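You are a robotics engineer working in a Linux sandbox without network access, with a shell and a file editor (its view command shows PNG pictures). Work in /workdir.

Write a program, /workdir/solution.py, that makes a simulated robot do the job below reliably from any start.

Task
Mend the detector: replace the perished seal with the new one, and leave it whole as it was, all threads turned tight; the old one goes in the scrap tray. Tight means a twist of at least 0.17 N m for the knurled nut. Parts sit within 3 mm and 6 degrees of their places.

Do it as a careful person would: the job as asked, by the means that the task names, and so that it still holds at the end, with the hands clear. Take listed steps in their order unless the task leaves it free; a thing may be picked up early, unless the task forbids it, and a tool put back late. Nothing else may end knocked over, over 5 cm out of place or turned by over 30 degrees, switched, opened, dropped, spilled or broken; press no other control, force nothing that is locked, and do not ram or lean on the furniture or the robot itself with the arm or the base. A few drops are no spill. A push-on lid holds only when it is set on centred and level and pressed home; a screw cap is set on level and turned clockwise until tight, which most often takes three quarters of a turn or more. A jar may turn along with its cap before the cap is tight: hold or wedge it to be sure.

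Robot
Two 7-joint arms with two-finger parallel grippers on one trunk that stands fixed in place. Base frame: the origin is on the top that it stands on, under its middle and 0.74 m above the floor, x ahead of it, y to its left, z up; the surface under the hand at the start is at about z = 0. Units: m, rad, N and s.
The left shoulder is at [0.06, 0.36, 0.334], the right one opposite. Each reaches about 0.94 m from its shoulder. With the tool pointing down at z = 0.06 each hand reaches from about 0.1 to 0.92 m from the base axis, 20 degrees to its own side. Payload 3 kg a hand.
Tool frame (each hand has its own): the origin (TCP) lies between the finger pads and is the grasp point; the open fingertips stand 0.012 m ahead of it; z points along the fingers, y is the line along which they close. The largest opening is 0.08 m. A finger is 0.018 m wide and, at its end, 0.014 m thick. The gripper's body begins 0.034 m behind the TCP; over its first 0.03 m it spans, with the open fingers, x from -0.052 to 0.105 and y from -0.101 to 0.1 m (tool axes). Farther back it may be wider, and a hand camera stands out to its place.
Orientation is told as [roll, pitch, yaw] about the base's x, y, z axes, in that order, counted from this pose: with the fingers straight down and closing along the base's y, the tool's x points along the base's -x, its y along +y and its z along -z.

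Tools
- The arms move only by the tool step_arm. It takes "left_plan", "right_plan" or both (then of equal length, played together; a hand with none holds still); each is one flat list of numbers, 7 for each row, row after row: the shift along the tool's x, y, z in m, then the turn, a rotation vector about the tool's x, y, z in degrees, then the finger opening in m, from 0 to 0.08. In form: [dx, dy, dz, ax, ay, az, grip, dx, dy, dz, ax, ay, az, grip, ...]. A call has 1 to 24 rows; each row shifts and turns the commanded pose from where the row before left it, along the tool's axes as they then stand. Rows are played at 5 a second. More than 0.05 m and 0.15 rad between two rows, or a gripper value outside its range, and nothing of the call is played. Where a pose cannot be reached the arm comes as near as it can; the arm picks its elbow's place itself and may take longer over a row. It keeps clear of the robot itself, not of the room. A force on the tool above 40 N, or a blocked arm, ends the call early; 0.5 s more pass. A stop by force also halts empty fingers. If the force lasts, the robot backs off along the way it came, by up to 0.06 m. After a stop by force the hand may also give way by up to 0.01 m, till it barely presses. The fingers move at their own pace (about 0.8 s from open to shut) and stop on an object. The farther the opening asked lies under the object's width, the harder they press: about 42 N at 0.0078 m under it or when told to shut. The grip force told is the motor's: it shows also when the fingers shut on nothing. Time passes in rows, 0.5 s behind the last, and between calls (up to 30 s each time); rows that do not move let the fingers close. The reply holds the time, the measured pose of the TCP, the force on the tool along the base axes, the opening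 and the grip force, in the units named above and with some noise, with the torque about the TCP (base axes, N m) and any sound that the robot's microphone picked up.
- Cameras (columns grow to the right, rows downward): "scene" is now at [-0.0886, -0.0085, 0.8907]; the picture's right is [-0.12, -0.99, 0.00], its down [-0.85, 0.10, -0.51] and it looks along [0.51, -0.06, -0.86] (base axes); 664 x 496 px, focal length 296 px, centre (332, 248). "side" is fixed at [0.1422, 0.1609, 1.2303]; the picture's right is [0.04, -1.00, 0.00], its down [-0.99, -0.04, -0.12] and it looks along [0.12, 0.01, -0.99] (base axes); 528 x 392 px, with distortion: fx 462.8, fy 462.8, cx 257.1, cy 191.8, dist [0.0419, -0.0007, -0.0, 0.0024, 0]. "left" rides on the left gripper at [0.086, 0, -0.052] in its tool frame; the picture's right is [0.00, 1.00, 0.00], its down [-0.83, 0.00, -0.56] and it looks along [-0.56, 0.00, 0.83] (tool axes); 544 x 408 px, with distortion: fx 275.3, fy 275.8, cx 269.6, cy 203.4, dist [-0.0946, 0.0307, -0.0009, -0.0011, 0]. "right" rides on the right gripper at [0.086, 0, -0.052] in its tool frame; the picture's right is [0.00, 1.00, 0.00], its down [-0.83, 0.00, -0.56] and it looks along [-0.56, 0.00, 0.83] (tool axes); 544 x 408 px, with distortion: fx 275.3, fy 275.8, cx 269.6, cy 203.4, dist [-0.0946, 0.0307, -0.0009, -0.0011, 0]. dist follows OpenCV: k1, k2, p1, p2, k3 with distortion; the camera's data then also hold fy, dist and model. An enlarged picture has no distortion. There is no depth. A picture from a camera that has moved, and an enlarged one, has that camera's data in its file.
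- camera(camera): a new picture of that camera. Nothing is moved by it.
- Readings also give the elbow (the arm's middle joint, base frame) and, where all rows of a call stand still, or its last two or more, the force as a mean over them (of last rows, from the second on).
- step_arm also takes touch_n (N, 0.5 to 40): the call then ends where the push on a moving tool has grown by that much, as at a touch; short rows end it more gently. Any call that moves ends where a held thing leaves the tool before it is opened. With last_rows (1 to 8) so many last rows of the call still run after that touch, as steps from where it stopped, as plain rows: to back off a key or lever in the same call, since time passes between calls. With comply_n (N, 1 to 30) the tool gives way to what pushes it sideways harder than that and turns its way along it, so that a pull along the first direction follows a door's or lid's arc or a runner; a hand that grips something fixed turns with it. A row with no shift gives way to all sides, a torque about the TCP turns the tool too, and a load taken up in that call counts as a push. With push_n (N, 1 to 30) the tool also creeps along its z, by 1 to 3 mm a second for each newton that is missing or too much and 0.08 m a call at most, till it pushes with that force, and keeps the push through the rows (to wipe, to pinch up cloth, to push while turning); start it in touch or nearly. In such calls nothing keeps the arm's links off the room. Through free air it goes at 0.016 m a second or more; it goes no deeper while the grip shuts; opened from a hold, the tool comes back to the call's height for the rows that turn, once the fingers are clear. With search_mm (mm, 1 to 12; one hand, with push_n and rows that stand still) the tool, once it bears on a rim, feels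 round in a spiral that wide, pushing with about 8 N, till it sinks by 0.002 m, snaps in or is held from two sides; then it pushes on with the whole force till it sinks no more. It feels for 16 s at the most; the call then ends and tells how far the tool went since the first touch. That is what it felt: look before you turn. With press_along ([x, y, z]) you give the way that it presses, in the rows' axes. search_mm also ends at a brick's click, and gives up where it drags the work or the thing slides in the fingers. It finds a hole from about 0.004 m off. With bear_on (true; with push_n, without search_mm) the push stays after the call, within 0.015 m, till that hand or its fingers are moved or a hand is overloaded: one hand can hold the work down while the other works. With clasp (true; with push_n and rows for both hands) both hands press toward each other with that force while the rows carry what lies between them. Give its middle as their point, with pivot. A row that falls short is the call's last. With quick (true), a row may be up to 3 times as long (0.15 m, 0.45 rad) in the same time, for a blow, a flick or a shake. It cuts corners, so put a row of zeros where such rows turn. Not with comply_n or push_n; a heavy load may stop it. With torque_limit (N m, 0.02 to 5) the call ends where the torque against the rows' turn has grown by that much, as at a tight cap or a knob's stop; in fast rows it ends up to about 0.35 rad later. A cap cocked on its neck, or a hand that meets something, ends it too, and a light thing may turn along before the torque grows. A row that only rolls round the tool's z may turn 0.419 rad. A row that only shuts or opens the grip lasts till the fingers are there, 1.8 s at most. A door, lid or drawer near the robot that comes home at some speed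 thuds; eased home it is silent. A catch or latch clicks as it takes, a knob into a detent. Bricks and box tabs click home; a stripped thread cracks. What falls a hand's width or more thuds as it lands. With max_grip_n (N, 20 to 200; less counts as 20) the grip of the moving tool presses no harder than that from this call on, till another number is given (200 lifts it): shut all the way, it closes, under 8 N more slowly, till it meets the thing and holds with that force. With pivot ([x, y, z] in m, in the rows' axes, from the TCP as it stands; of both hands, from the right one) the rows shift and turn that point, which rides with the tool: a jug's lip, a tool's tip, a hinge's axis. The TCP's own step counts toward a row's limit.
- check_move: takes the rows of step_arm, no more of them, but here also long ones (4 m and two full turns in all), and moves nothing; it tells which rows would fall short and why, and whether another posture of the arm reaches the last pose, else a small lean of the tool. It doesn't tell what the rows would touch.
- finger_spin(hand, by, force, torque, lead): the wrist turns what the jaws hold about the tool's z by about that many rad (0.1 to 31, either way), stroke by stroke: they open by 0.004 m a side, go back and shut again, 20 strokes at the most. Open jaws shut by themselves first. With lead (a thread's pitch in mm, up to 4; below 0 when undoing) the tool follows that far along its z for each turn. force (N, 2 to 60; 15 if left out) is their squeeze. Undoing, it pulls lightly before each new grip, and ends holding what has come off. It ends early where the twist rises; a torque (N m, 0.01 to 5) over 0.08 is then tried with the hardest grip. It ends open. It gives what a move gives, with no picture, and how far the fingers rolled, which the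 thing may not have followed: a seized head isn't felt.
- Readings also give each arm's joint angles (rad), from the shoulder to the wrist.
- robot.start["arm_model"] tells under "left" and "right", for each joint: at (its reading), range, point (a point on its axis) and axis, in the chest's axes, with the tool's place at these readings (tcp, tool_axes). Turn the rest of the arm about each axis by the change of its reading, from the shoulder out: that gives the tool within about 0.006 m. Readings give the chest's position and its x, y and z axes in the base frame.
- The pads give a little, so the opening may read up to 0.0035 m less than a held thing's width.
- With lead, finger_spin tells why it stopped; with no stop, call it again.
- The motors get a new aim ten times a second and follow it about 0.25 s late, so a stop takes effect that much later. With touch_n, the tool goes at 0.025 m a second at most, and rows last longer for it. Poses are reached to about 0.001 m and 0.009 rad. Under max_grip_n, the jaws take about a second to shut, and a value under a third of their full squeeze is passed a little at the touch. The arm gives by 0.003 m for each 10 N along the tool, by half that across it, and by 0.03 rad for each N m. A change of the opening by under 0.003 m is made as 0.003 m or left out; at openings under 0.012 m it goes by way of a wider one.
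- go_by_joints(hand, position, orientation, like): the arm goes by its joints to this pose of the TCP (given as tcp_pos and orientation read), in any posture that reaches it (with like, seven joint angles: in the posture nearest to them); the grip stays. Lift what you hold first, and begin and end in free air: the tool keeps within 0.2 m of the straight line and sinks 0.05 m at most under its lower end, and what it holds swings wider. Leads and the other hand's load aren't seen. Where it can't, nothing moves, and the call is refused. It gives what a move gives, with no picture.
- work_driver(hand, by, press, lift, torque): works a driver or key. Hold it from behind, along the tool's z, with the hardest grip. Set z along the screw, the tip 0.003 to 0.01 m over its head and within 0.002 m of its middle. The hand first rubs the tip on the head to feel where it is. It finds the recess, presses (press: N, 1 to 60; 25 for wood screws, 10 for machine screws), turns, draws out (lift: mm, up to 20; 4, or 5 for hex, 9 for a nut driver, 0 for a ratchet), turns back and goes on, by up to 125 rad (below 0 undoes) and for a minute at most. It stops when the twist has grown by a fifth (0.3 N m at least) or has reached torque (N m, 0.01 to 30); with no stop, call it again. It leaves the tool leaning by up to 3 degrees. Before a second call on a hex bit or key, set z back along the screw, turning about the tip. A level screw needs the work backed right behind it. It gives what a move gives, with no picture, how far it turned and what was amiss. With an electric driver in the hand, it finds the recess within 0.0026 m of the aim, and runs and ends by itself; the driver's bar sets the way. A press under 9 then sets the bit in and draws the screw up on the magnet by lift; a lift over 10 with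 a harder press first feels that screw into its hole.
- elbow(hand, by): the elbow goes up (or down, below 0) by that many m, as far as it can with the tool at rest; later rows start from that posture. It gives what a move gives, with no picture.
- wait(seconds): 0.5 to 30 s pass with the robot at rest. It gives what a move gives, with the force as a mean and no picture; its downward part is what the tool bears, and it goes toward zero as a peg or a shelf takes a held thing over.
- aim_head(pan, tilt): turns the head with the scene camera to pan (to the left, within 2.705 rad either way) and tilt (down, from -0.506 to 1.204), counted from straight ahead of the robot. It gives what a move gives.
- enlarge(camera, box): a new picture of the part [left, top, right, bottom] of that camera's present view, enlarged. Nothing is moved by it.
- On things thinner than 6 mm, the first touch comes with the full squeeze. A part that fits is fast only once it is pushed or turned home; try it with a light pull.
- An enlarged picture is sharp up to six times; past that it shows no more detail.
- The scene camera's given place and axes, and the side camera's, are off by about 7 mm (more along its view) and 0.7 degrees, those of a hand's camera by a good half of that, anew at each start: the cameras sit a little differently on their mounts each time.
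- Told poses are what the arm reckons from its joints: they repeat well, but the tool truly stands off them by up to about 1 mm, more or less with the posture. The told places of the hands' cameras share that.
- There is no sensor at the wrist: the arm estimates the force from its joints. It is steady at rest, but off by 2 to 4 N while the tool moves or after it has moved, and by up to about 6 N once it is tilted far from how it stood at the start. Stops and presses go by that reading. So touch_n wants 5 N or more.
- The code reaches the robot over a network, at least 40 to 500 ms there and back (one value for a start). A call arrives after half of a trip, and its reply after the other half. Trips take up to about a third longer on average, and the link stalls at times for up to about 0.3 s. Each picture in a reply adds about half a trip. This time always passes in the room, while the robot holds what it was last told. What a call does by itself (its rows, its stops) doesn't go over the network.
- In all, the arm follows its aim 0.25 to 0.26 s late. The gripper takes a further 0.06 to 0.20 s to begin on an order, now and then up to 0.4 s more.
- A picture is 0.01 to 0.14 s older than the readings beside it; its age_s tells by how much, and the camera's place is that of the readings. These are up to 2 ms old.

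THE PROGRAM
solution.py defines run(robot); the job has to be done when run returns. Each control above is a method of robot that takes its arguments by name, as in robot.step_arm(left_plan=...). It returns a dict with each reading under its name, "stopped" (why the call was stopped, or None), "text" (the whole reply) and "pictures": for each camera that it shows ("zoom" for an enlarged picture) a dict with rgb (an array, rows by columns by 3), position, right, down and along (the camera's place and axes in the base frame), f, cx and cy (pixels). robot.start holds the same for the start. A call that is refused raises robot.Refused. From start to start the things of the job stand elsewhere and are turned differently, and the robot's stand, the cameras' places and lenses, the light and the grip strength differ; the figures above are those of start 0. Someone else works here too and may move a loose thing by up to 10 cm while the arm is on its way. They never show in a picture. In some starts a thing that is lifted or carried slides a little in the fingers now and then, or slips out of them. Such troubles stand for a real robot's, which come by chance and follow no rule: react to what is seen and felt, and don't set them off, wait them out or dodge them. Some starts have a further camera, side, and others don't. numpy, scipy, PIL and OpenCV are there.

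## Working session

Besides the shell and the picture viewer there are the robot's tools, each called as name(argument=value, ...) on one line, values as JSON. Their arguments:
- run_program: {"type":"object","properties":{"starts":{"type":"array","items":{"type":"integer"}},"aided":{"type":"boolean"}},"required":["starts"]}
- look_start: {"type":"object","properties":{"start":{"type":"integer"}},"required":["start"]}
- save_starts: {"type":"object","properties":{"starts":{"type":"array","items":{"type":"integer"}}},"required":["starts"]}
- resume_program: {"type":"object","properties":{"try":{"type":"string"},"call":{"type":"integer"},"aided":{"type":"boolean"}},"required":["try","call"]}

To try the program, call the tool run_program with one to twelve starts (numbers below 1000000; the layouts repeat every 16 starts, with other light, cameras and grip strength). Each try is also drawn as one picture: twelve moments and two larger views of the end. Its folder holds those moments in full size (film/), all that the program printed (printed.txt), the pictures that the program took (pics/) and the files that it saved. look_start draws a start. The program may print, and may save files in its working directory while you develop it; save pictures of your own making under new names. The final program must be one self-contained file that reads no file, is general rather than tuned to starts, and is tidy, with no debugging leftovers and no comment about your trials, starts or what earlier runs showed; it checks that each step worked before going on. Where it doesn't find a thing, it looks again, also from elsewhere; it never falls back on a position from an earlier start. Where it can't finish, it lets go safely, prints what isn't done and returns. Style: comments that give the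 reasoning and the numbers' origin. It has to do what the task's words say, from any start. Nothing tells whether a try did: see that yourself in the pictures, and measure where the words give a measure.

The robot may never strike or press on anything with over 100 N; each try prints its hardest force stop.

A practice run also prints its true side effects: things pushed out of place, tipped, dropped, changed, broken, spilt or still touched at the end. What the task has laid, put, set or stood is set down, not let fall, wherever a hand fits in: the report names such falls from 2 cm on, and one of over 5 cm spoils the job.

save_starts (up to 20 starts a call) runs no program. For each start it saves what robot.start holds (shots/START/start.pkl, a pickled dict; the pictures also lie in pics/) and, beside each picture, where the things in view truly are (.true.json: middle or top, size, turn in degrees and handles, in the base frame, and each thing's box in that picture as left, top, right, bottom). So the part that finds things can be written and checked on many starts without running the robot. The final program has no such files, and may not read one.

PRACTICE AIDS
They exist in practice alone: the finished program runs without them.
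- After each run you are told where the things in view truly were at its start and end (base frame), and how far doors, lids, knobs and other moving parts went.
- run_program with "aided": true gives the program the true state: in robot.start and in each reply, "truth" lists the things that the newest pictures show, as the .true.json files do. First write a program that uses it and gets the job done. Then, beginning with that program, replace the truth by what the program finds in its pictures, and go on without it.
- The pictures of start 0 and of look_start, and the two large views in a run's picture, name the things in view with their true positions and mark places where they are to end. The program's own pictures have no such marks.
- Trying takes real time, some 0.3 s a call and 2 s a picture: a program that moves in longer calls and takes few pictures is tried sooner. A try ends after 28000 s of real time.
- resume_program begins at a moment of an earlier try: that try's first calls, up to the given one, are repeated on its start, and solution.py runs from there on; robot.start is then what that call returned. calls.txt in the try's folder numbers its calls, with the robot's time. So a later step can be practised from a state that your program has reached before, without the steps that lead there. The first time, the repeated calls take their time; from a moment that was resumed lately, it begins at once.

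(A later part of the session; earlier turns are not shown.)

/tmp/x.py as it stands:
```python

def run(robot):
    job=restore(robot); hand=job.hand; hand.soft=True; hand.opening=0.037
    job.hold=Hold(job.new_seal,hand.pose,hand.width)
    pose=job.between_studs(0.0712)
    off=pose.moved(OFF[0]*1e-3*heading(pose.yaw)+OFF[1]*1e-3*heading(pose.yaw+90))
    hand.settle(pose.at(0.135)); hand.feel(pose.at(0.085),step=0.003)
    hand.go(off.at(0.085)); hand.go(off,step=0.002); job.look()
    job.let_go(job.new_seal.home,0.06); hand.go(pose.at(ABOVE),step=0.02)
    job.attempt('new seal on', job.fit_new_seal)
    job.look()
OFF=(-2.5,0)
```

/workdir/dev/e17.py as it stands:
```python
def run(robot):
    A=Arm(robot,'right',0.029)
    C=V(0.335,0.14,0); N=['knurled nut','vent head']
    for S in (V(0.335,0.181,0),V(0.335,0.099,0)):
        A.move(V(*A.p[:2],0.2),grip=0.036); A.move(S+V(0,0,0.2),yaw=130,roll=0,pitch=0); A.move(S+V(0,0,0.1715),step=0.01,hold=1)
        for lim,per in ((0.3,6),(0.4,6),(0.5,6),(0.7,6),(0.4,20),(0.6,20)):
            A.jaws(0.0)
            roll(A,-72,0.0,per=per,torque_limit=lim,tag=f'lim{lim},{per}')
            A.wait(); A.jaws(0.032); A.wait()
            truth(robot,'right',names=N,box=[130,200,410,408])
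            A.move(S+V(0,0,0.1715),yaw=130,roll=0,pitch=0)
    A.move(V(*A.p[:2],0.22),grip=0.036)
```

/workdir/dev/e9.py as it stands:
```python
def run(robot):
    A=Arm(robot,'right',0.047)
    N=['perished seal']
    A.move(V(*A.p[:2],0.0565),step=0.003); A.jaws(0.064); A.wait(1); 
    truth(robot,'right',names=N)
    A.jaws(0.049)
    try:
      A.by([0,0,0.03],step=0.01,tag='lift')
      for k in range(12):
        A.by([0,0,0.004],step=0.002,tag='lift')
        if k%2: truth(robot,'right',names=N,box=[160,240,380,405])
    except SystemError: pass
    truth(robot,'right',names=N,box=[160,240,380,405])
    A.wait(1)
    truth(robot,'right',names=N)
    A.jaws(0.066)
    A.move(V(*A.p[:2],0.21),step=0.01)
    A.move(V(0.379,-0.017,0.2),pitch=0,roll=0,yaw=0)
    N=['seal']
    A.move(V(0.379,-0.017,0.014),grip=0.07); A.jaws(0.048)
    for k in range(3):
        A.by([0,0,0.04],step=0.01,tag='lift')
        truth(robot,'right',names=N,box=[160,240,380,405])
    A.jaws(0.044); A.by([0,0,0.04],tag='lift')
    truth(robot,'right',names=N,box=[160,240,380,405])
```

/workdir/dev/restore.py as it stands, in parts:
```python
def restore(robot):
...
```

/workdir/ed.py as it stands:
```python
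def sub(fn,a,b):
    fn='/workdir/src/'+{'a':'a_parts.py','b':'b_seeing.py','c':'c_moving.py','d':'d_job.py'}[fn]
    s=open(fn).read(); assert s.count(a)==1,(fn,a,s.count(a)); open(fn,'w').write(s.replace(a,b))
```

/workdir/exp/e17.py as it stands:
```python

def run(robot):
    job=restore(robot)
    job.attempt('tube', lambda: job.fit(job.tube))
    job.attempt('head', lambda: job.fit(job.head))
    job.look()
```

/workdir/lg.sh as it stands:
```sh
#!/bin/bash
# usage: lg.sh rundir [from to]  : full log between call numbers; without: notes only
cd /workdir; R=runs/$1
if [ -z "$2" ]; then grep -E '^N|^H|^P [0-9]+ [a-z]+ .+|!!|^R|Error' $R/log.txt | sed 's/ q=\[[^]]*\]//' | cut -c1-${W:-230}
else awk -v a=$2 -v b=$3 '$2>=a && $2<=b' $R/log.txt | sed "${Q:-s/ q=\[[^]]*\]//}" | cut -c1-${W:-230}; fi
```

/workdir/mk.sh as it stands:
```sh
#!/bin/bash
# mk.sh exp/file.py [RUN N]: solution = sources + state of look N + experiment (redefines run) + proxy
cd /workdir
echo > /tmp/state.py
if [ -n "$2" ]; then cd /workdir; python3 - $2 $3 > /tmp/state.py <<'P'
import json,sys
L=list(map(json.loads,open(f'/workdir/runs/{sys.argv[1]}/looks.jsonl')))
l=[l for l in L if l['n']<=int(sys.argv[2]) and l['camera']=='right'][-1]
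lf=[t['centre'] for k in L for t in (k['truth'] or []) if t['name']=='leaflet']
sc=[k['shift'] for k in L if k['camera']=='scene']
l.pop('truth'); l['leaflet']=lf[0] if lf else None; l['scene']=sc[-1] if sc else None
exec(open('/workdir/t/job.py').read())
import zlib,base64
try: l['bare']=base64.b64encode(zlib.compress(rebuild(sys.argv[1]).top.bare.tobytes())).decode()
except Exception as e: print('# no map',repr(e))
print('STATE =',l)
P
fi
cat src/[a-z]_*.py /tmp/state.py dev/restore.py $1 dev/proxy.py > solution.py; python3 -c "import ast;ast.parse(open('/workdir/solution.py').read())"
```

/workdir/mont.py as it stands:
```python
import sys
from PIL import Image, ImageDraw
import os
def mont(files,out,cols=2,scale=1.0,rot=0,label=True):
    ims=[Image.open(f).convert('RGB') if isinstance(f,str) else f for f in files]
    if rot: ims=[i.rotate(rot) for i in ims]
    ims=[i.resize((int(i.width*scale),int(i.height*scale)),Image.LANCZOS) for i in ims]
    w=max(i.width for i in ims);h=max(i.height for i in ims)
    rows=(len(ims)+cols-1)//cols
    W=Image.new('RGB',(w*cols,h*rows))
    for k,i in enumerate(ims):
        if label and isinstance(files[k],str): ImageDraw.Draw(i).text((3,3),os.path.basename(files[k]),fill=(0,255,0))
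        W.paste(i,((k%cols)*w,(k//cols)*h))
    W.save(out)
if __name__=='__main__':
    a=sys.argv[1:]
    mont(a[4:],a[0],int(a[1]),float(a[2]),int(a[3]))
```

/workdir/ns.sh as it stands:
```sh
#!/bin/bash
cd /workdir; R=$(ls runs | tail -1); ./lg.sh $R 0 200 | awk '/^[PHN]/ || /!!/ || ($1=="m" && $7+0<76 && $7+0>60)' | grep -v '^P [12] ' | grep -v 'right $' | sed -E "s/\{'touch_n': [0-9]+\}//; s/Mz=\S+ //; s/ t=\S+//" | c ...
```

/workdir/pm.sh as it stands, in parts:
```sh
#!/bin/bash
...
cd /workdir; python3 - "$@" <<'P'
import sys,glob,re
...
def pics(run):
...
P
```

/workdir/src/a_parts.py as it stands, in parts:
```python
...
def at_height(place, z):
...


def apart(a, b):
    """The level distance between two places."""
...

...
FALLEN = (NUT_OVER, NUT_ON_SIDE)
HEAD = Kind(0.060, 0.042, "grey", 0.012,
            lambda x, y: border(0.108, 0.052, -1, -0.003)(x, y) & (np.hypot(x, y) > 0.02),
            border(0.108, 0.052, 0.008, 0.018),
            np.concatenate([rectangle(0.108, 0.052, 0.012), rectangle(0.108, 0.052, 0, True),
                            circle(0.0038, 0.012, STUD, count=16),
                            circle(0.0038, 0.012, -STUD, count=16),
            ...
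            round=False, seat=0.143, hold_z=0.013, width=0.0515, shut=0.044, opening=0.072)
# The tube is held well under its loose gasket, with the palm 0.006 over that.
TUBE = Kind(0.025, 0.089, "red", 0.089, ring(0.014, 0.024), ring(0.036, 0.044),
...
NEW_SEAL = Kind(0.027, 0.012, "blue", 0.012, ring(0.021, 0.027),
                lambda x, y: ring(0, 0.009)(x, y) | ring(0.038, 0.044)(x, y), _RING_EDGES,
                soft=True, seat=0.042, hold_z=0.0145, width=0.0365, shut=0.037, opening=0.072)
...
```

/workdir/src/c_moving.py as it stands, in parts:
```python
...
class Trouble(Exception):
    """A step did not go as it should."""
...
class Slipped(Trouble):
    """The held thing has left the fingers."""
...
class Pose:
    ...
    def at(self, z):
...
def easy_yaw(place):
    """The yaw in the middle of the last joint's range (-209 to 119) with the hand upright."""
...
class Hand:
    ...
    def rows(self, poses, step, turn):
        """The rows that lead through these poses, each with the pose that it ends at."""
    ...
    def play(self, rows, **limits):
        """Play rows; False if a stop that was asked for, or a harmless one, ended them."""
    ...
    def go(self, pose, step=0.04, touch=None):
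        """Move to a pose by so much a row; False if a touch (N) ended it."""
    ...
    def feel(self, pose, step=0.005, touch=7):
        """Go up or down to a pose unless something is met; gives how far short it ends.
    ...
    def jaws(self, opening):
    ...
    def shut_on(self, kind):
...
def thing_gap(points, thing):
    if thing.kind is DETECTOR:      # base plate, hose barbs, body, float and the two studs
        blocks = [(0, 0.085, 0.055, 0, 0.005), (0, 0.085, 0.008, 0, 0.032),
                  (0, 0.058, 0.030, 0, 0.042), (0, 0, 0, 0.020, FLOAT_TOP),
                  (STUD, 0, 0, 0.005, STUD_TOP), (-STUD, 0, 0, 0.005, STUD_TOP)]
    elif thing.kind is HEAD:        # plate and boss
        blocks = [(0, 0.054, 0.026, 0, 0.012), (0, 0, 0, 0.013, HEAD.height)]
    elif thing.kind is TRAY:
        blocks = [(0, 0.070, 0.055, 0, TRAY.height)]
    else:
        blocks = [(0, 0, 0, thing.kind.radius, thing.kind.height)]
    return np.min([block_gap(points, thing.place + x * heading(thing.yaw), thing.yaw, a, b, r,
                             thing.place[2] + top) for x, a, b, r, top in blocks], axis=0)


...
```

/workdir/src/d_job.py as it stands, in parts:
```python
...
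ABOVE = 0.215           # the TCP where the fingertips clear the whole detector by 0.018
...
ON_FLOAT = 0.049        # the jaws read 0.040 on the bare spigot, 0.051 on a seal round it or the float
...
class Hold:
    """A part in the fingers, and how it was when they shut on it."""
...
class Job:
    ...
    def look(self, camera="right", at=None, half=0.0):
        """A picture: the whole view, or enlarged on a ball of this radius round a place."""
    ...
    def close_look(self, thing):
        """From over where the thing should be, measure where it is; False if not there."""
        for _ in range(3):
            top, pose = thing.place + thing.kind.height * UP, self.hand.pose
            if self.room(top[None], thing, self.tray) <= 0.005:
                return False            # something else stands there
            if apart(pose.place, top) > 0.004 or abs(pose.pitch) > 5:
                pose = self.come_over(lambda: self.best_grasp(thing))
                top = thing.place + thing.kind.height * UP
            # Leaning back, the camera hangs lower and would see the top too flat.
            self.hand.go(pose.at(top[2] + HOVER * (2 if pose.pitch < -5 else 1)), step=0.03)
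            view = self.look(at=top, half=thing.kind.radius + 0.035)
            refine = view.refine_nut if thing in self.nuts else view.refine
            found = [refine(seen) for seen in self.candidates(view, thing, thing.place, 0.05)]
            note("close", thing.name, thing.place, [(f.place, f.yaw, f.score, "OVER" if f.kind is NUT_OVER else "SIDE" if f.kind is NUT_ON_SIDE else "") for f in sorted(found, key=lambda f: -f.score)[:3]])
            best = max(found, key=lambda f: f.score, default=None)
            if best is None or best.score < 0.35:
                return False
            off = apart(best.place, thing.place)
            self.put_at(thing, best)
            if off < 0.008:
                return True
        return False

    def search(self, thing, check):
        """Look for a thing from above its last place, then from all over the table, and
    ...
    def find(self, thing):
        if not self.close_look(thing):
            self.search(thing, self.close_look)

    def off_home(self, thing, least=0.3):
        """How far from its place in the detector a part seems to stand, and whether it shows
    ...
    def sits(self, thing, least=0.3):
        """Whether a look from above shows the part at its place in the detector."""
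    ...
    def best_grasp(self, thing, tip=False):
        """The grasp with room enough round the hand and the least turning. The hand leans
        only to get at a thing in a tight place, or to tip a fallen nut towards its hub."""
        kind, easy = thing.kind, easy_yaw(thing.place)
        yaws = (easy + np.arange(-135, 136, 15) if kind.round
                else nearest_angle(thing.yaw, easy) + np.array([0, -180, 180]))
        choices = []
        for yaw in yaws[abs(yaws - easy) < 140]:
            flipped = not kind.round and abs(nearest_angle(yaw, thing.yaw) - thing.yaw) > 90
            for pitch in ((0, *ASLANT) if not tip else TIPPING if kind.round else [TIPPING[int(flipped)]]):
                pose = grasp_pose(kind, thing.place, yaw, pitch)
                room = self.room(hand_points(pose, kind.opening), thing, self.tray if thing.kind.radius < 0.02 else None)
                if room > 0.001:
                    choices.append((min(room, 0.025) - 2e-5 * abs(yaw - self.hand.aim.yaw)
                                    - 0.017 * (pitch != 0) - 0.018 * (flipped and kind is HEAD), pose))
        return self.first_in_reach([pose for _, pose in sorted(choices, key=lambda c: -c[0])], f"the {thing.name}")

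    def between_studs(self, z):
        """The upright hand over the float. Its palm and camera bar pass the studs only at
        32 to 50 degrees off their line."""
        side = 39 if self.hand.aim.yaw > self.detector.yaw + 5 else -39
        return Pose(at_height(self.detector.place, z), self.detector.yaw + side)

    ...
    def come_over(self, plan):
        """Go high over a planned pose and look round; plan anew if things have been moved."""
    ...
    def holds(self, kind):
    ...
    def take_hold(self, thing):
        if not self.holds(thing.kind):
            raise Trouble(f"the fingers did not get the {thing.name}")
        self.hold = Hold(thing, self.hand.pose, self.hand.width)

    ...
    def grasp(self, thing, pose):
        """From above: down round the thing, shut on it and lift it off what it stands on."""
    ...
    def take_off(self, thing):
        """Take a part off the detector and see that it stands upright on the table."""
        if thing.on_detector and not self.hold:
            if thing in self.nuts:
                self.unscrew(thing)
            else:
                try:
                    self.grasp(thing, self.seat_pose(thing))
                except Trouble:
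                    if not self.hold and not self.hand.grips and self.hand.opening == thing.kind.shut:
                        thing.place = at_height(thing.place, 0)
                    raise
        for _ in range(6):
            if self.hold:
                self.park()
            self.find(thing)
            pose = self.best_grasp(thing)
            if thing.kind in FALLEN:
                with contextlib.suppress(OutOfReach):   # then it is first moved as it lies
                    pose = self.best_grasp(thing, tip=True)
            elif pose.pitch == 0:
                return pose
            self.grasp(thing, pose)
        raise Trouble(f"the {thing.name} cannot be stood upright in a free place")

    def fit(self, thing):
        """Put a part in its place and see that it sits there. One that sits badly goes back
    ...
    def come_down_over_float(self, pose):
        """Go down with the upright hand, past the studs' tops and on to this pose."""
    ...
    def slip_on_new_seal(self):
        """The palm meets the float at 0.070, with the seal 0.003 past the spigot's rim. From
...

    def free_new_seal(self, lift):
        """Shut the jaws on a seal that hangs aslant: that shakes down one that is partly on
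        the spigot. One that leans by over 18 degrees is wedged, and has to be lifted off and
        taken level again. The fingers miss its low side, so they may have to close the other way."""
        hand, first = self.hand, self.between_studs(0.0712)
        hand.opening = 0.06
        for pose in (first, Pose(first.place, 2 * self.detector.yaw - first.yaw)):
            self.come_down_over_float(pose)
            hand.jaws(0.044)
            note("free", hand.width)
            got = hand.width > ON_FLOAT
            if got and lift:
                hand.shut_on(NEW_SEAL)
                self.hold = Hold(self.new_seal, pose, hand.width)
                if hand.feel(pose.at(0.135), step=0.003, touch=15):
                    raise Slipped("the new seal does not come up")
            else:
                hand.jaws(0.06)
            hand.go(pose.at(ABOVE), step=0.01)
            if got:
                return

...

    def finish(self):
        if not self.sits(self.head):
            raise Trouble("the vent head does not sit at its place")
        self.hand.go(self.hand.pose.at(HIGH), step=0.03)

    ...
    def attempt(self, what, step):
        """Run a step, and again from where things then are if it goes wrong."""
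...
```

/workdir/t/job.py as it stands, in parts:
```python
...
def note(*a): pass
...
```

```bash
cd /workdir && ./pm.sh 073_start54 2 1.0 31 25; ls exp; cat exp/e9.py 2>/dev/null | head -40
```

```text
e1.py
e10.py
e11.py
e12.py
e13.py
e14.py
e15.py
e16.py
e17.py
e2.py
e3.py
e4.py
e5.py
e6.py
e7.py
e8.py
e9.py
def run(robot):
    job=restore(robot); job.hand.opening=0.068; job.keep_room()
    job.attempt('scrap',job.scrap_old_seal)
```

View /tmp/m.png

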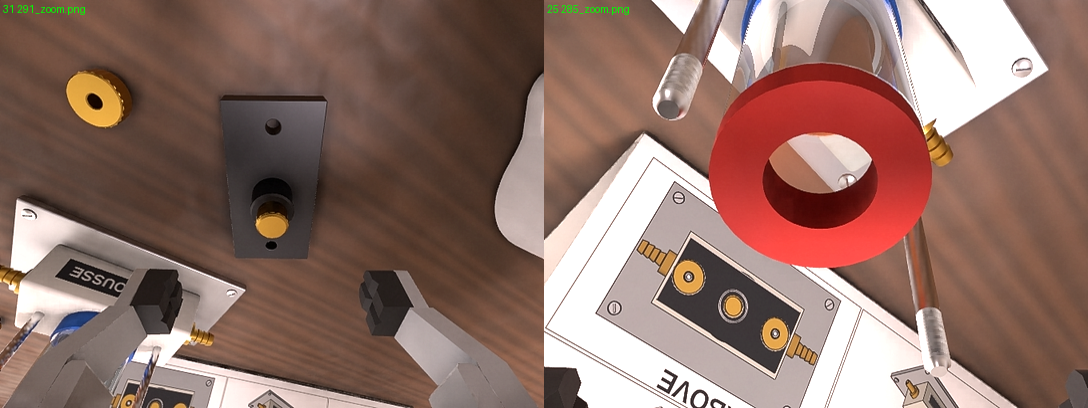

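```bash
cd /workdir && python3 - <<'E'
from ed import sub
s=open('src/d_job.py').read()
a=s.index('    def free_new_seal(self, lift):')
b=s.index('    def finish(self):')
new='''    def lift_new_seal(self):
        """A seal that leans by over 18 degrees is wedged on the spigot's rim, and has to be
        taken level again. The fingers miss its low side, so they may have to close the other way."""
        hand, first = self.hand, self.between_studs(0.0712)
        for pose in (first, Pose(first.place, 2 * self.detector.yaw - first.yaw)):
            hand.opening = 0.06
            self.come_down_over_float(pose)
            hand.shut_on(NEW_SEAL)
            note("free", hand.width)
            if hand.width > ON_FLOAT:
                self.hold = Hold(self.new_seal, pose, hand.width)
                if hand.feel(pose.at(0.135), step=0.003, touch=15):
                    raise Slipped("the new seal does not come up")
                return
            hand.jaws(0.06)
            hand.go(pose.at(ABOVE), step=0.02)

    def fit_new_seal(self):
        """A seal that is round the spigot will do, even 0.005 high: the tube presses it home."""
        seal = self.new_seal
        for _ in range(4):
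            if self.hold or not seal.on_detector:
                self.grasp(seal, self.take_off(seal))
                self.slip_on_new_seal()
            if self.sits(seal):
                return
            if not self.off_home(seal, 0)[1]:
                seal.place = at_height(seal.home, 0)
                raise Trouble("the new seal is not on the float")
            self.lift_new_seal()
        raise Trouble("the new seal does not lie on its seat")

'''
open('src/d_job.py','w').write(s[:a]+new+s[b:])
sub('a','''# The tube is held well under''','''# Fallen beside the detector, the head leaves the palm no room across it, but its boss is round.
HEAD_BY_BOSS = replace(HEAD, hold_z=0.030, width=0.022, shut=0.015, opening=0.05)
# The tube is held well under''')
sub('c','''    elif thing.kind is HEAD:        # plate and boss''','''    elif thing.kind in (HEAD, HEAD_BY_BOSS):        # plate and boss''')
sub('d','''        kind, easy = thing.kind, easy_yaw(thing.place)
        yaws = (easy + np.arange(-135, 136, 15) if kind.round
''','''        kind, easy = thing.kind, easy_yaw(thing.place)
        yaws = (easy + np.arange(-135, 136, 15) if kind.round or kind is HEAD_BY_BOSS
''')
sub('d','''    def between_studs(self, z):''','''    def any_grasp(self, thing):
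        """The best grasp; of the head's boss only where there is none of its plate."""
        if thing is self.head:
            thing.kind = HEAD
            with contextlib.suppress(OutOfReach):
                return self.best_grasp(thing)
            thing.kind = HEAD_BY_BOSS
        return self.best_grasp(thing)

    def between_studs(self, z):''')
sub('d','''pose = self.come_over(lambda: self.best_grasp(thing))''','''pose = self.come_over(lambda: self.any_grasp(thing))''')
sub('d','''            pose = self.best_grasp(thing)
            if thing.kind in FALLEN:''','''            pose = self.any_grasp(thing)
            if thing.kind in FALLEN:''')
sub('d','''            elif pose.pitch == 0:
                return pose''','''            elif pose.pitch == 0 and thing.kind is not HEAD_BY_BOSS:
                return pose''')
sub('d','''        if not self.close_look(thing):
            self.search(thing, self.close_look)''','''        with contextlib.suppress(OutOfReach):       # the place of a fallen thing is only a guess
            if self.close_look(thing):
                return
        self.search(thing, self.close_look)''')
sub('d','''        if not self.holds(thing.kind):
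            raise Trouble(f"the fingers did not get''','''        note("width", self.hand.width)
        if not self.holds(thing.kind):
            raise Trouble(f"the fingers did not get''')
E
cat > exp/e18.py <<'E'

def run(robot):
    job=restore(robot)
    job.attempt('head', lambda: job.fit(job.head))
    job.look()
E
grep -n "" runs/073_start54/calls.txt | sed -n '40,50p'; ./mk.sh exp/e17.py 062_start54 218
```

```text
40:40 49.4 s step_arm
41:41 52.4 s step_arm
42:42 53.4 s step_arm
43:43 54.4 s step_arm
44:44 56.2 s step_arm
45:45 57.4 s step_arm
46:46 57.5 s check_move
47:47 57.7 s check_move
48:48 59.0 s step_arm
49:49 60.0 s step_arm
50:50 61.6 s step_arm
```

resume_program(try="062_start54", call=218, aided=true)

```text
start 54: the program ran to its end; ended at 453 s after 47 calls; force stops 0; side effects: none; picture: runs/074_start54/film.png
truly, at the start (base frame, m): detector float middle [0.335, 0.14, 0.073], turned -90.0 degrees; seal middle [0.353, -0.003, 0.006], turned -176.0 degrees; sight tube middle [0.335, 0.14, 0.094], turned -90.0 degrees; vent head middle [0.335, 0.14, 0.164], turned -90.0 degrees; knurled nut middle [0.335, 0.181, 0.163], turned -90.0 degrees; knurled nut middle [0.335, 0.099, 0.163], turned -90.0 degrees; perished seal middle [0.335, 0.14, 0.048], turned -90.0 degrees; scrap tray top [0.398, -0.196, 0.004], turned -112.0 degrees; leaflet middle [0.502, 0.358, 0.133], turned -83.0 degrees; scrap tray middle [0.398, -0.196, 0.011], turned -112.0 degrees
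truly, at the end (base frame, m): detector float middle [0.335, 0.14, 0.073], turned -90.0 degrees; seal middle [0.335, 0.14, 0.048], turned 155.0 degrees; sight tube middle [0.335, 0.139, 0.094], turned -90.0 degrees; top gasket middle [0.335, 0.139, 0.136], turned -90.0 degrees; vent head middle [0.335, 0.14, 0.164], turned -90.0 degrees; knurled nut middle [0.46, 0.04, 0.008], turned 70.0 degrees; knurled nut middle [0.185, 0.09, 0.008], turned 122.0 degrees; perished seal middle [0.408, -0.2, 0.01], turned -67.0 degrees; scrap tray top [0.398, -0.196, 0.004], turned -112.0 degrees; leaflet middle [0.504, 0.36, 0.133], turned -82.0 degrees; scrap tray middle [0.398, -0.196, 0.011], turned -112.0 degrees
```

```bash
cd /workdir && ./lg.sh $(ls runs | tail -1) 36 160 | sed -E "s/\{'touch_n': [0-9]+\}//; s/Mz=\S+ //; s/ t=\S+//" | cut -c1-150
```

```text
m 36 1 [187.1 190.7 12.9] [0.0 -0.2 31.9] F[-1.2 0.1 0.4] w=51.7 gf=37.9   
N 36 width 0.0517
m 37 7 [186.6 190.4 48.3] [0.1 -0.3 32.0] F[-0.2 0.4 0.5] w=51.7 gf=37.8   
m 38 5 [186.5 190.0 215.1] [0.1 0.1 31.9] F[-0.2 0.2 -0.4] w=51.7 gf=38.0   
m 39 8 [336.6 141.1 214.8] [-0.1 -0.1 89.4] F[-2.2 0.1 -1.8] w=51.7 gf=37.7   
P 40 right head[336 140 222]y-90
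H 40 vent head [1.1 0.6 0.8] tilt 0 w 51.7
N 40 depth vent head -0.3563 0.7849
m 41 2 [335.5 141.5 188.4] [0.0 0.0 90.0] F[-0.4 0.2 -0.9] w=51.7 gf=37.6   
m 42 5 [335.9 141.0 163.2] [0.0 0.0 89.9] F[-1.4 0.5 -0.4] w=51.7 gf=37.8   
m 43 11 [336.0 141.3 156.2] [0.0 -0.1 89.9] F[-0.8 -1.0 1.4] w=51.7 gf=37.4  TOUCH 
N 43 above vent head 0.0005563
N 43 seated vent head [0.0003 0.0004 0.0006]
m 44 1 [336.0 141.3 156.2] [0.0 -0.1 89.9] F[-0.8 -0.9 0.9] w=71.4 gf=0.1   
m 45 2 [336.1 141.0 214.8] [-0.1 -0.2 90.0] F[0.1 0.0 -0.6] w=71.4 gf=0.1   
P 46 right head[335 140 164]y-90
N 46 sits vent head [0.3933 0.0973 0.    ] -0.3922 0.8011 0.8625
P 47 right 
```

```bash
cd /workdir && cat > exp/e19.py <<'E'

def run(robot):
    import random
    job=Job(robot); hand=job.hand
    rng=random.Random(int(robot.start['right_tcp_pos'][0]*1e4)+SEED)
    steps=job.steps()
    for what,step in steps[:4]:
        if not job.attempt(what,step): return
    target=job.head if rng.random()<PHEAD else job.tube
    if target is job.tube: job.attempt(*steps[4])
    armed=[False]; play=hand.play
    def dropping(rows,**limits):
        if armed[0] and job.hold and job.hold.thing is target and rows and apart(rows[-1][1].place,hand.aim.place)>0.05:
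            armed[0]=False; k=rng.randrange(len(rows)); o=min(hand.width+0.012,0.08)
            note("DROP",target.name,k,len(rows))
            rr=[(r[:6]+[o if i>=k-1 else r[6]],p) for i,(r,p) in enumerate(rows)][:k+2]
            try: play(rr)
            except Trouble: pass
            hand.jaws(o)
            raise Slipped("test drop")
        return play(rows,**limits)
    hand.play=dropping
    for i in range(3):
        armed[0]=True
        if not job.attempt('off',lambda: job.take_off(target)): return
        armed[0]=True
        if not job.attempt('on',lambda: job.fit(target)): return
    job.look()
E
(cat exp/e19.py; echo "SEED=1; PHEAD=0.55") > /tmp/x.py; ./mk.sh /tmp/x.py
```

```text
(no output)
```

run_program(starts=[0,1,2,3,4,5,6,7,8,9,10,13], aided=true)

```text
start 0: the program ran to its end; ended at 901 s after 740 calls; force stops 0; side effects: none; picture: runs/075_start0/film.png
truly, at the start (base frame, m): detector float middle [0.335, 0.14, 0.073], turned -90.0 degrees; seal middle [0.379, -0.017, 0.006], turned -127.0 degrees; sight tube middle [0.335, 0.14, 0.094], turned -90.0 degrees; vent head middle [0.335, 0.14, 0.164], turned -90.0 degrees; knurled nut middle [0.335, 0.181, 0.163], turned -90.0 degrees; knurled nut middle [0.335, 0.099, 0.163], turned -90.0 degrees; perished seal middle [0.335, 0.14, 0.048], turned -90.0 degrees; scrap tray top [0.459, -0.23, 0.004], turned -122.0 degrees; scrap tray middle [0.459, -0.23, 0.011], turned -122.0 degrees; leaflet middle [0.572, 0.515, 0.133], turned -81.0 degrees
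truly, at the end (base frame, m): detector float middle [0.335, 0.14, 0.073], turned -90.0 degrees; seal middle [0.379, -0.017, 0.006], turned -127.0 degrees; sight tube middle [0.24, 0.151, 0.025], turned -49.0 degrees; top gasket middle [0.121, -0.031, 0.008], turned 73.0 degrees; vent head middle [0.185, 0.191, 0.021], turned -147.0 degrees; knurled nut middle [0.46, 0.04, 0.008], turned 138.0 degrees; knurled nut middle [0.185, 0.09, 0.008], turned 153.0 degrees; perished seal middle [0.336, 0.14, 0.048], turned -90.0 degrees; scrap tray top [0.459, -0.23, 0.004], turned -122.0 degrees; scrap tray middle [0.459, -0.23, 0.011], turned -122.0 degrees; leaflet middle [0.572, 0.515, 0.133], turned -81.0 degrees
off: test drop
off: the sight tube is not to be found
off: the sight tube is not to be found
off: the sight tube is not to be found
off: the sight tube is not to be found

start 1: the program ran to its end; ended at 577 s after 318 calls; force stops 4, the hardest at 40 N; side effects: fob head was dropped, not set down; picture: runs/075_start1/film.png
truly, at the start (base frame, m): detector float middle [0.235, 0.14, 0.073], turned -90.0 degrees; seal middle [0.188, -0.008, 0.006], turned 86.0 degrees; sight tube middle [0.235, 0.14, 0.094], turned -90.0 degrees; vent head middle [0.235, 0.14, 0.164], turned -90.0 degrees; knurled nut middle [0.235, 0.181, 0.163], turned -90.0 degrees; knurled nut middle [0.235, 0.099, 0.163], turned -90.0 degrees; perished seal middle [0.235, 0.14, 0.048], turned -90.0 degrees; scrap tray top [0.252, -0.234, 0.004], turned -127.0 degrees; leaflet middle [0.501, 0.371, 0.133], turned -82.0 degrees
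truly, at the end (base frame, m): detector float middle [0.235, 0.14, 0.073], turned -90.0 degrees; seal middle [0.188, -0.008, 0.006], turned 86.0 degrees; sight tube middle [0.235, 0.14, 0.094], turned -90.0 degrees; top gasket middle [0.235, 0.14, 0.136], turned -90.0 degrees; vent head middle [0.346, 0.101, 0.017], turned -142.0 degrees; knurled nut middle [0.31, -0.035, 0.008], turned 109.0 degrees; knurled nut middle [0.366, 0.036, 0.008], turned 103.0 degrees; perished seal middle [0.235, 0.14, 0.048], turned -90.0 degrees; scrap tray top [0.252, -0.234, 0.004], turned -127.0 degrees; scrap tray middle [0.252, -0.234, 0.011], turned -127.0 degrees
off: test drop
on: test drop
off: test drop
off: stopped in row 4 (right hand): the force on the tool passed its limit at 40 N (the readings are from after the stop); the commanded pose is now the measured one
off: stopped in row 5 (right hand): the force on the tool passed its limit at 40 N (the readings are from after the stop); the commanded pose is now the measured one
off: stopped in row 5 (right hand): the force on the tool passed its limit at 40 N (the readings are from after the stop); the commanded pose is now the measured one
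off: stopped in row 4 (right hand): the force on the tool passed its limit at 40 N (the readings are from after the stop); the commanded pose is now the measured one

start 2: the program ran to its end; ended at 836 s after 556 calls; force stops 0; side effects: none; picture: runs/075_start2/film.png
truly, at the start (base frame, m): seal middle [0.247, 0.027, 0.006], turned -32.0 degrees; sight tube middle [0.185, 0.19, 0.094], turned -90.0 degrees; vent head middle [0.185, 0.19, 0.164], turned -90.0 degrees; knurled nut middle [0.185, 0.231, 0.163], turned -90.0 degrees; knurled nut middle [0.185, 0.149, 0.163], turned -90.0 degrees; perished seal middle [0.185, 0.19, 0.048], turned -90.0 degrees; scrap tray top [0.235, -0.208, 0.004], turned -103.0 degrees; leaflet middle [0.391, 0.514, 0.133], turned -89.0 degrees
truly, at the end (base frame, m): detector float middle [0.185, 0.19, 0.073], turned -90.0 degrees; seal middle [0.247, 0.027, 0.006], turned -32.0 degrees; sight tube middle [0.185, 0.19, 0.094], turned -93.0 degrees; top gasket middle [0.183, 0.19, 0.136], turned -95.0 degrees; vent head middle [0.46, 0.039, 0.021], turned -60.0 degrees; knurled nut middle [0.36, 0.065, 0.008], turned 84.0 degrees; knurled nut middle [0.274, 0.169, 0.008], turned 108.0 degrees; perished seal middle [0.185, 0.19, 0.048], turned -90.0 degrees; scrap tray top [0.235, -0.208, 0.004], turned -103.0 degrees; scrap tray middle [0.235, -0.208, 0.011], turned -103.0 degrees; leaflet middle [0.391, 0.514, 0.133], turned -89.0 degrees; door lever middle [0.672, 1.062, 0.281], turned to -0.0 degrees (shut 0.0, open 40.0)
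truly, parts that move: door lever turns from 0 (shut) to 40 (open) degrees: -0 at the start, -0 to -0 on the way, -0 at the end
off: test drop
off: the sight tube is not to be found
off: the sight tube is not to be found
off: the sight tube is not to be found
off: the sight tube is not to be found

start 3: the program ran to its end; ended at 585 s after 297 calls; force stops 0; side effects: fob head was dropped, not set down; picture: runs/075_start3/film.png
truly, at the start (base frame, m): detector float middle [0.335, 0.14, 0.073], turned -90.0 degrees; seal middle [0.186, -0.046, 0.006], turned -38.0 degrees; sight tube middle [0.335, 0.14, 0.094], turned -90.0 degrees; vent head middle [0.335, 0.14, 0.164], turned -90.0 degrees; knurled nut middle [0.335, 0.181, 0.163], turned -90.0 degrees; knurled nut middle [0.335, 0.099, 0.163], turned -90.0 degrees; perished seal middle [0.335, 0.14, 0.048], turned -90.0 degrees; scrap tray top [0.31, -0.226, 0.004], turned -92.0 degrees; leaflet middle [0.506, 0.461, 0.133], turned -102.0 degrees; scrap tray middle [0.31, -0.226, 0.011], turned -92.0 degrees
truly, at the end (base frame, m): detector float middle [0.335, 0.14, 0.073], turned -90.0 degrees; seal middle [0.186, -0.046, 0.006], turned -38.0 degrees; sight tube middle [0.335, 0.14, 0.094], turned -90.0 degrees; top gasket middle [0.335, 0.14, 0.136], turned -90.0 degrees; vent head middle [0.208, 0.146, 0.029], turned -104.0 degrees; knurled nut middle [0.179, 0.089, 0.009], turned 98.0 degrees; knurled nut middle [0.36, -0.01, 0.008], turned 99.0 degrees; perished seal middle [0.335, 0.14, 0.048], turned -90.0 degrees; scrap tray top [0.31, -0.226, 0.004], turned -92.0 degrees; scrap tray middle [0.31, -0.226, 0.011], turned -92.0 degrees
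off: test drop
on: test drop
off: test drop
off: the fingers met something on the way down to the vent head
off: the fingers met something on the way down to the vent head
off: the fingers met something on the way down to the vent head
off: the fingers met something on the way down to the vent head

start 4: the program ran to its end; ended at 889 s after 668 calls; force stops 1, the hardest at 50 N; side effects: none; picture: runs/075_start4/film.png
truly, at the start (base frame, m): detector float middle [0.335, 0.14, 0.073], turned -90.0 degrees; seal middle [0.223, -0.002, 0.006], turned 125.0 degrees; sight tube middle [0.335, 0.14, 0.094], turned -90.0 degrees; vent head middle [0.335, 0.14, 0.164], turned -90.0 degrees; knurled nut middle [0.335, 0.181, 0.163], turned -90.0 degrees; knurled nut middle [0.335, 0.099, 0.163], turned -90.0 degrees; perished seal middle [0.335, 0.14, 0.048], turned -90.0 degrees; scrap tray top [0.459, -0.102, 0.004], turned -64.0 degrees; leaflet middle [0.561, 0.325, 0.133], turned -74.0 degrees; scrap tray middle [0.459, -0.102, 0.011], turned -64.0 degrees
truly, at the end (base frame, m): detector float middle [0.335, 0.14, 0.073], turned -90.0 degrees; seal middle [0.223, -0.002, 0.006], turned 125.0 degrees; sight tube middle [0.336, 0.14, 0.094], turned -91.0 degrees; top gasket middle [0.335, 0.14, 0.136], turned -92.0 degrees; vent head middle [0.185, 0.191, 0.021], turned -148.0 degrees; knurled nut middle [0.335, -0.01, 0.008], turned 70.0 degrees; knurled nut middle [0.185, 0.09, 0.008], turned 109.0 degrees; perished seal middle [0.335, 0.14, 0.048], turned -90.0 degrees; scrap tray top [0.459, -0.102, 0.004], turned -64.0 degrees; scrap tray middle [0.459, -0.102, 0.011], turned -64.0 degrees
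off: test drop
off: stopped in row 3 (right hand): the force on the tool passed its limit at 50 N (the readings are from after the stop); the commanded pose is now the measured one
off: the sight tube is not to be found
off: the sight tube is not to be found
off: the sight tube is not to be found

start 5: the program ran to its end; ended at 1019 s after 1042 calls; force stops 0; side effects: none; picture: runs/075_start5/film.png
truly, at the start (base frame, m): detector float middle [0.335, 0.14, 0.073], turned -90.0 degrees; seal middle [0.201, 0.096, 0.006], turned -109.0 degrees; sight tube middle [0.335, 0.14, 0.094], turned -90.0 degrees; vent head middle [0.335, 0.14, 0.164], turned -90.0 degrees; knurled nut middle [0.335, 0.181, 0.163], turned -90.0 degrees; knurled nut middle [0.335, 0.099, 0.163], turned -90.0 degrees; perished seal middle [0.335, 0.14, 0.048], turned -90.0 degrees; scrap tray top [0.238, -0.081, 0.004], turned -129.0 degrees; leaflet middle [0.543, 0.429, 0.133], turned -90.0 degrees
truly, at the end (base frame, m): detector float middle [0.335, 0.14, 0.073], turned -90.0 degrees; seal middle [0.201, 0.096, 0.006], turned -109.0 degrees; sight tube middle [0.197, 0.145, 0.024], turned -98.0 degrees; top gasket middle [0.055, 0.183, 0.008], turned -90.0 degrees; vent head middle [0.536, -0.135, 0.021], turned -80.0 degrees; knurled nut middle [0.436, 0.015, 0.008], turned 87.0 degrees; knurled nut middle [0.515, -0.025, 0.008], turned 51.0 degrees; perished seal middle [0.335, 0.14, 0.048], turned -90.0 degrees; scrap tray top [0.238, -0.081, 0.004], turned -129.0 degrees; scrap tray middle [0.238, -0.081, 0.011], turned -129.0 degrees
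first nut off: a part has slipped out of the fingers
first nut off: a part has slipped out of the fingers
off: test drop
on: test drop
on: the sight tube is not to be found
on: the sight tube is not to be found
on: the sight tube is not to be found
on: the sight tube is not to be found

start 6: the program ran to its end; ended at 644 s after 430 calls; force stops 2, the hardest at 40 N; side effects: fob head was dropped, not set down; picture: runs/075_start6/film.png
truly, at the start (base frame, m): detector float middle [0.335, 0.14, 0.073], turned -90.0 degrees; seal middle [0.353, -0.003, 0.006], turned -176.0 degrees; sight tube middle [0.335, 0.14, 0.094], turned -90.0 degrees; vent head middle [0.335, 0.14, 0.164], turned -90.0 degrees; knurled nut middle [0.335, 0.181, 0.163], turned -90.0 degrees; knurled nut middle [0.335, 0.099, 0.163], turned -90.0 degrees; perished seal middle [0.335, 0.14, 0.048], turned -90.0 degrees; scrap tray top [0.398, -0.196, 0.004], turned -112.0 degrees; leaflet middle [0.502, 0.358, 0.133], turned -83.0 degrees; scrap tray middle [0.398, -0.196, 0.011], turned -112.0 degrees
truly, at the end (base frame, m): detector float middle [0.335, 0.14, 0.073], turned -90.0 degrees; seal middle [0.353, -0.003, 0.006], turned -176.0 degrees; sight tube middle [0.335, 0.14, 0.094], turned -90.0 degrees; top gasket middle [0.335, 0.14, 0.136], turned -90.0 degrees; vent head middle [0.07, 0.059, 0.022], turned -14.0 degrees; knurled nut middle [0.461, 0.04, 0.008], turned 80.0 degrees; knurled nut middle [0.185, 0.09, 0.008], turned 104.0 degrees; perished seal middle [0.335, 0.14, 0.048], turned -90.0 degrees; scrap tray top [0.398, -0.196, 0.004], turned -112.0 degrees; scrap tray middle [0.398, -0.196, 0.011], turned -112.0 degrees
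off: test drop
on: test drop
off: test drop
on: test drop
on: the fingers did not get the vent head
on: the vent head is not to be found
on: stopped in row 5 (right hand): the force on the tool passed its limit at 40 N (the readings are from after the stop); the commanded pose is now the measured one
on: stopped in row 5 (right hand): the force on the tool passed its limit at 40 N (the readings are from after the stop); the commanded pose is now the measured one

start 7: the program ran to its end; ended at 685 s after 647 calls; force stops 1, the hardest at 44 N; side effects: none; picture: runs/075_start7/film.png
truly, at the start (base frame, m): detector float middle [0.235, 0.09, 0.073], turned -90.0 degrees; seal middle [0.319, 0.058, 0.006], turned 2.0 degrees; sight tube middle [0.235, 0.09, 0.094], turned -90.0 degrees; vent head middle [0.235, 0.09, 0.164], turned -90.0 degrees; knurled nut middle [0.235, 0.131, 0.163], turned -90.0 degrees; knurled nut middle [0.235, 0.049, 0.163], turned -90.0 degrees; perished seal middle [0.235, 0.09, 0.048], turned -90.0 degrees; scrap tray top [0.356, -0.121, 0.004], turned 94.0 degrees; leaflet middle [0.468, 0.362, 0.133], turned -89.0 degrees
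truly, at the end (base frame, m): detector float middle [0.235, 0.09, 0.073], turned -90.0 degrees; seal middle [0.319, 0.058, 0.006], turned 2.0 degrees; sight tube middle [0.235, 0.09, 0.094], turned -97.0 degrees; top gasket middle [0.234, 0.09, 0.136], turned -96.0 degrees; vent head middle [0.411, -0.309, 0.021], turned -97.0 degrees; knurled nut middle [0.135, -0.06, 0.008], turned 128.0 degrees; knurled nut middle [0.211, -0.061, 0.008], turned 62.0 degrees; perished seal middle [0.235, 0.09, 0.048], turned -90.0 degrees; scrap tray top [0.356, -0.121, 0.004], turned 94.0 degrees; scrap tray middle [0.356, -0.121, 0.011], turned 94.0 degrees; door lever middle [0.722, 0.961, 0.281], turned to -0.0 degrees (shut 0.0, open 40.0)
truly, parts that move: door lever turns from 0 (shut) to 40 (open) degrees: -0 at the start, -0 to -0 on the way, -0 at the end
off: test drop
off: stopped in row 2 (right hand): the force on the tool passed its limit at 44 N (the readings are from after the stop); the commanded pose is now the measured one
off: the sight tube is not to be found
off: the sight tube is not to be found
off: the sight tube is not to be found

start 8: the program ran to its end; ended at 983 s after 689 calls; force stops 0; side effects: none; picture: runs/075_start8/film.png
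truly, at the start (base frame, m): detector float middle [0.285, 0.19, 0.073], turned -90.0 degrees; seal middle [0.359, -0.008, 0.006], turned -118.0 degrees; sight tube middle [0.285, 0.19, 0.094], turned -90.0 degrees; vent head middle [0.285, 0.19, 0.164], turned -90.0 degrees; knurled nut middle [0.285, 0.231, 0.163], turned -90.0 degrees; knurled nut middle [0.285, 0.149, 0.163], turned -90.0 degrees; perished seal middle [0.285, 0.19, 0.048], turned -90.0 degrees; scrap tray top [0.211, -0.176, 0.004], turned -86.0 degrees; leaflet middle [0.54, 0.567, 0.133], turned -84.0 degrees
truly, at the end (base frame, m): detector float middle [0.275, 0.194, 0.08], turned -93.0 degrees; seal middle [0.359, -0.008, 0.006], turned -118.0 degrees; sight tube middle [0.434, 0.137, 0.025], turned -103.0 degrees; top gasket middle [0.659, 0.129, 0.025], turned 94.0 degrees; vent head middle [0.16, 0.04, 0.021], turned -119.0 degrees; knurled nut middle [0.411, 0.09, 0.008], turned 99.0 degrees; knurled nut middle [0.16, 0.165, 0.008], turned -11.0 degrees; perished seal middle [0.285, 0.19, 0.048], turned -90.0 degrees; scrap tray top [0.211, -0.176, 0.004], turned -86.0 degrees; scrap tray middle [0.211, -0.176, 0.011], turned -86.0 degrees; leaflet middle [0.54, 0.567, 0.133], turned -84.0 degrees
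off: test drop
off: the sight tube is not to be found
off: the sight tube is not to be found
off: the sight tube is not to be found
off: the sight tube is not to be found

start 9: the program ran to its end; ended at 404 s after 235 calls; force stops 4, the hardest at 54 N; side effects: none; picture: runs/075_start9/film.png
truly, at the start (base frame, m): seal middle [0.167, -0.024, 0.006], turned -51.0 degrees; sight tube middle [0.135, 0.14, 0.094], turned -90.0 degrees; vent head middle [0.135, 0.14, 0.164], turned -90.0 degrees; knurled nut middle [0.135, 0.181, 0.163], turned -90.0 degrees; knurled nut middle [0.135, 0.099, 0.163], turned -90.0 degrees; perished seal middle [0.135, 0.14, 0.048], turned -90.0 degrees; scrap tray top [0.166, -0.179, 0.004], turned -68.0 degrees; leaflet middle [0.364, 0.443, 0.133], turned -107.0 degrees
truly, at the end (base frame, m): detector float middle [0.135, 0.141, 0.073], turned -90.0 degrees; seal middle [0.167, -0.024, 0.006], turned -51.0 degrees; sight tube middle [0.384, 0.149, 0.025], turned -84.0 degrees; top gasket middle [0.526, 0.319, 0.008], turned 89.0 degrees; vent head middle [0.385, 0.016, 0.021], turned -116.0 degrees; knurled nut middle [0.285, 0.017, 0.008], turned 115.0 degrees; knurled nut middle [0.285, 0.09, 0.008], turned 92.0 degrees; perished seal middle [0.135, 0.14, 0.048], turned -90.0 degrees; scrap tray top [0.166, -0.179, 0.004], turned -68.0 degrees; leaflet middle [0.4, 0.464, 0.133], turned -105.0 degrees; scrap tray middle [0.166, -0.179, 0.011], turned -68.0 degrees
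truly, parts that move: door lever turns from 0 (shut) to 40 (open) degrees: -0 at the start, -0 to -0 on the way, -0 at the end
off: test drop
off: stopped in row 3 (right hand): the force on the tool passed its limit at 40 N (the readings are from after the stop); the commanded pose is now the measured one
off: stopped in row 2 (right hand): the force on the tool passed its limit at 54 N (the readings are from after the stop); the commanded pose is now the measured one
off: stopped in row 3 (right hand): the force on the tool passed its limit at 42 N (the readings are from after the stop); the commanded pose is now the measured one
off: stopped in row 3 (right hand): the force on the tool passed its limit at 46 N (the readings are from after the stop); the commanded pose is now the measured one

start 10: the program ran to its end; ended at 1164 s after 1903 calls; force stops 0; side effects: none; picture: runs/075_start10/film.png
truly, at the start (base frame, m): detector float middle [0.335, 0.14, 0.073], turned -90.0 degrees; seal middle [0.436, 0.147, 0.006], turned -113.0 degrees; sight tube middle [0.335, 0.14, 0.094], turned -90.0 degrees; vent head middle [0.335, 0.14, 0.164], turned -90.0 degrees; knurled nut middle [0.335, 0.181, 0.163], turned -90.0 degrees; knurled nut middle [0.335, 0.099, 0.163], turned -90.0 degrees; perished seal middle [0.335, 0.14, 0.048], turned -90.0 degrees; scrap tray top [0.394, -0.249, 0.004], turned -51.0 degrees; leaflet middle [0.606, 0.392, 0.133], turned -94.0 degrees
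truly, at the end (base frame, m): detector float middle [0.335, 0.14, 0.073], turned -90.0 degrees; seal middle [0.436, 0.147, 0.006], turned -113.0 degrees; sight tube middle [0.253, -0.05, 0.025], turned 118.0 degrees; top gasket middle [0.162, -0.265, 0.008], turned 170.0 degrees; vent head middle [0.185, 0.19, 0.021], turned -148.0 degrees; knurled nut middle [0.184, 0.091, 0.008], turned 69.0 degrees; knurled nut middle [0.36, -0.009, 0.008], turned 43.0 degrees; perished seal middle [0.335, 0.14, 0.048], turned -90.0 degrees; scrap tray top [0.394, -0.249, 0.004], turned -51.0 degrees; scrap tray middle [0.394, -0.249, 0.011], turned -51.0 degrees
second nut off: a part has slipped out of the fingers
off: test drop
off: the sight tube is not to be found
off: the sight tube is not to be found
off: the sight tube is not to be found
off: the sight tube is not to be found

start 13: the program ran to its end; ended at 492 s after 282 calls; force stops 3, the hardest at 57 N; side effects: none; picture: runs/075_start13/film.png
truly, at the start (base frame, m): seal middle [0.299, -0.037, 0.006], turned -156.0 degrees; sight tube middle [0.265, 0.074, 0.094], turned -135.0 degrees; vent head middle [0.265, 0.074, 0.164], turned -135.0 degrees; knurled nut middle [0.294, 0.103, 0.163], turned -135.0 degrees; knurled nut middle [0.236, 0.045, 0.163], turned -135.0 degrees; perished seal middle [0.265, 0.074, 0.048], turned -135.0 degrees; scrap tray top [0.138, -0.086, 0.004], turned -148.0 degrees; leaflet middle [0.614, 0.026, 0.133], turned -135.0 degrees
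truly, at the end (base frame, m): detector float middle [0.265, 0.074, 0.073], turned -135.0 degrees; seal middle [0.299, -0.037, 0.006], turned -156.0 degrees; sight tube middle [0.265, 0.074, 0.094], turned -135.0 degrees; top gasket middle [0.265, 0.074, 0.136], turned -135.0 degrees; vent head middle [0.525, 0.134, 0.026], turned 16.0 degrees; knurled nut middle [0.34, -0.176, 0.008], turned 99.0 degrees; knurled nut middle [0.291, -0.126, 0.008], turned 100.0 degrees; perished seal middle [0.265, 0.074, 0.048], turned -135.0 degrees; scrap tray top [0.138, -0.086, 0.004], turned -148.0 degrees; leaflet middle [0.649, -0.005, 0.133], turned -127.0 degrees; scrap tray middle [0.138, -0.086, 0.011], turned -148.0 degrees
off: test drop
off: stopped in row 5 (right hand): the force on the tool passed its limit at 57 N (the readings are from after the stop); the commanded pose is now the measured one
off: stopped in row 5 (right hand): the force on the tool passed its limit at 40 N (the readings are from after the stop); the commanded pose is now the measured one
off: stopped in row 5 (right hand): the force on the tool passed its limit at 40 N (the readings are from after the stop); the commanded pose is now the measured one
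off: the vent head is not to be found
```

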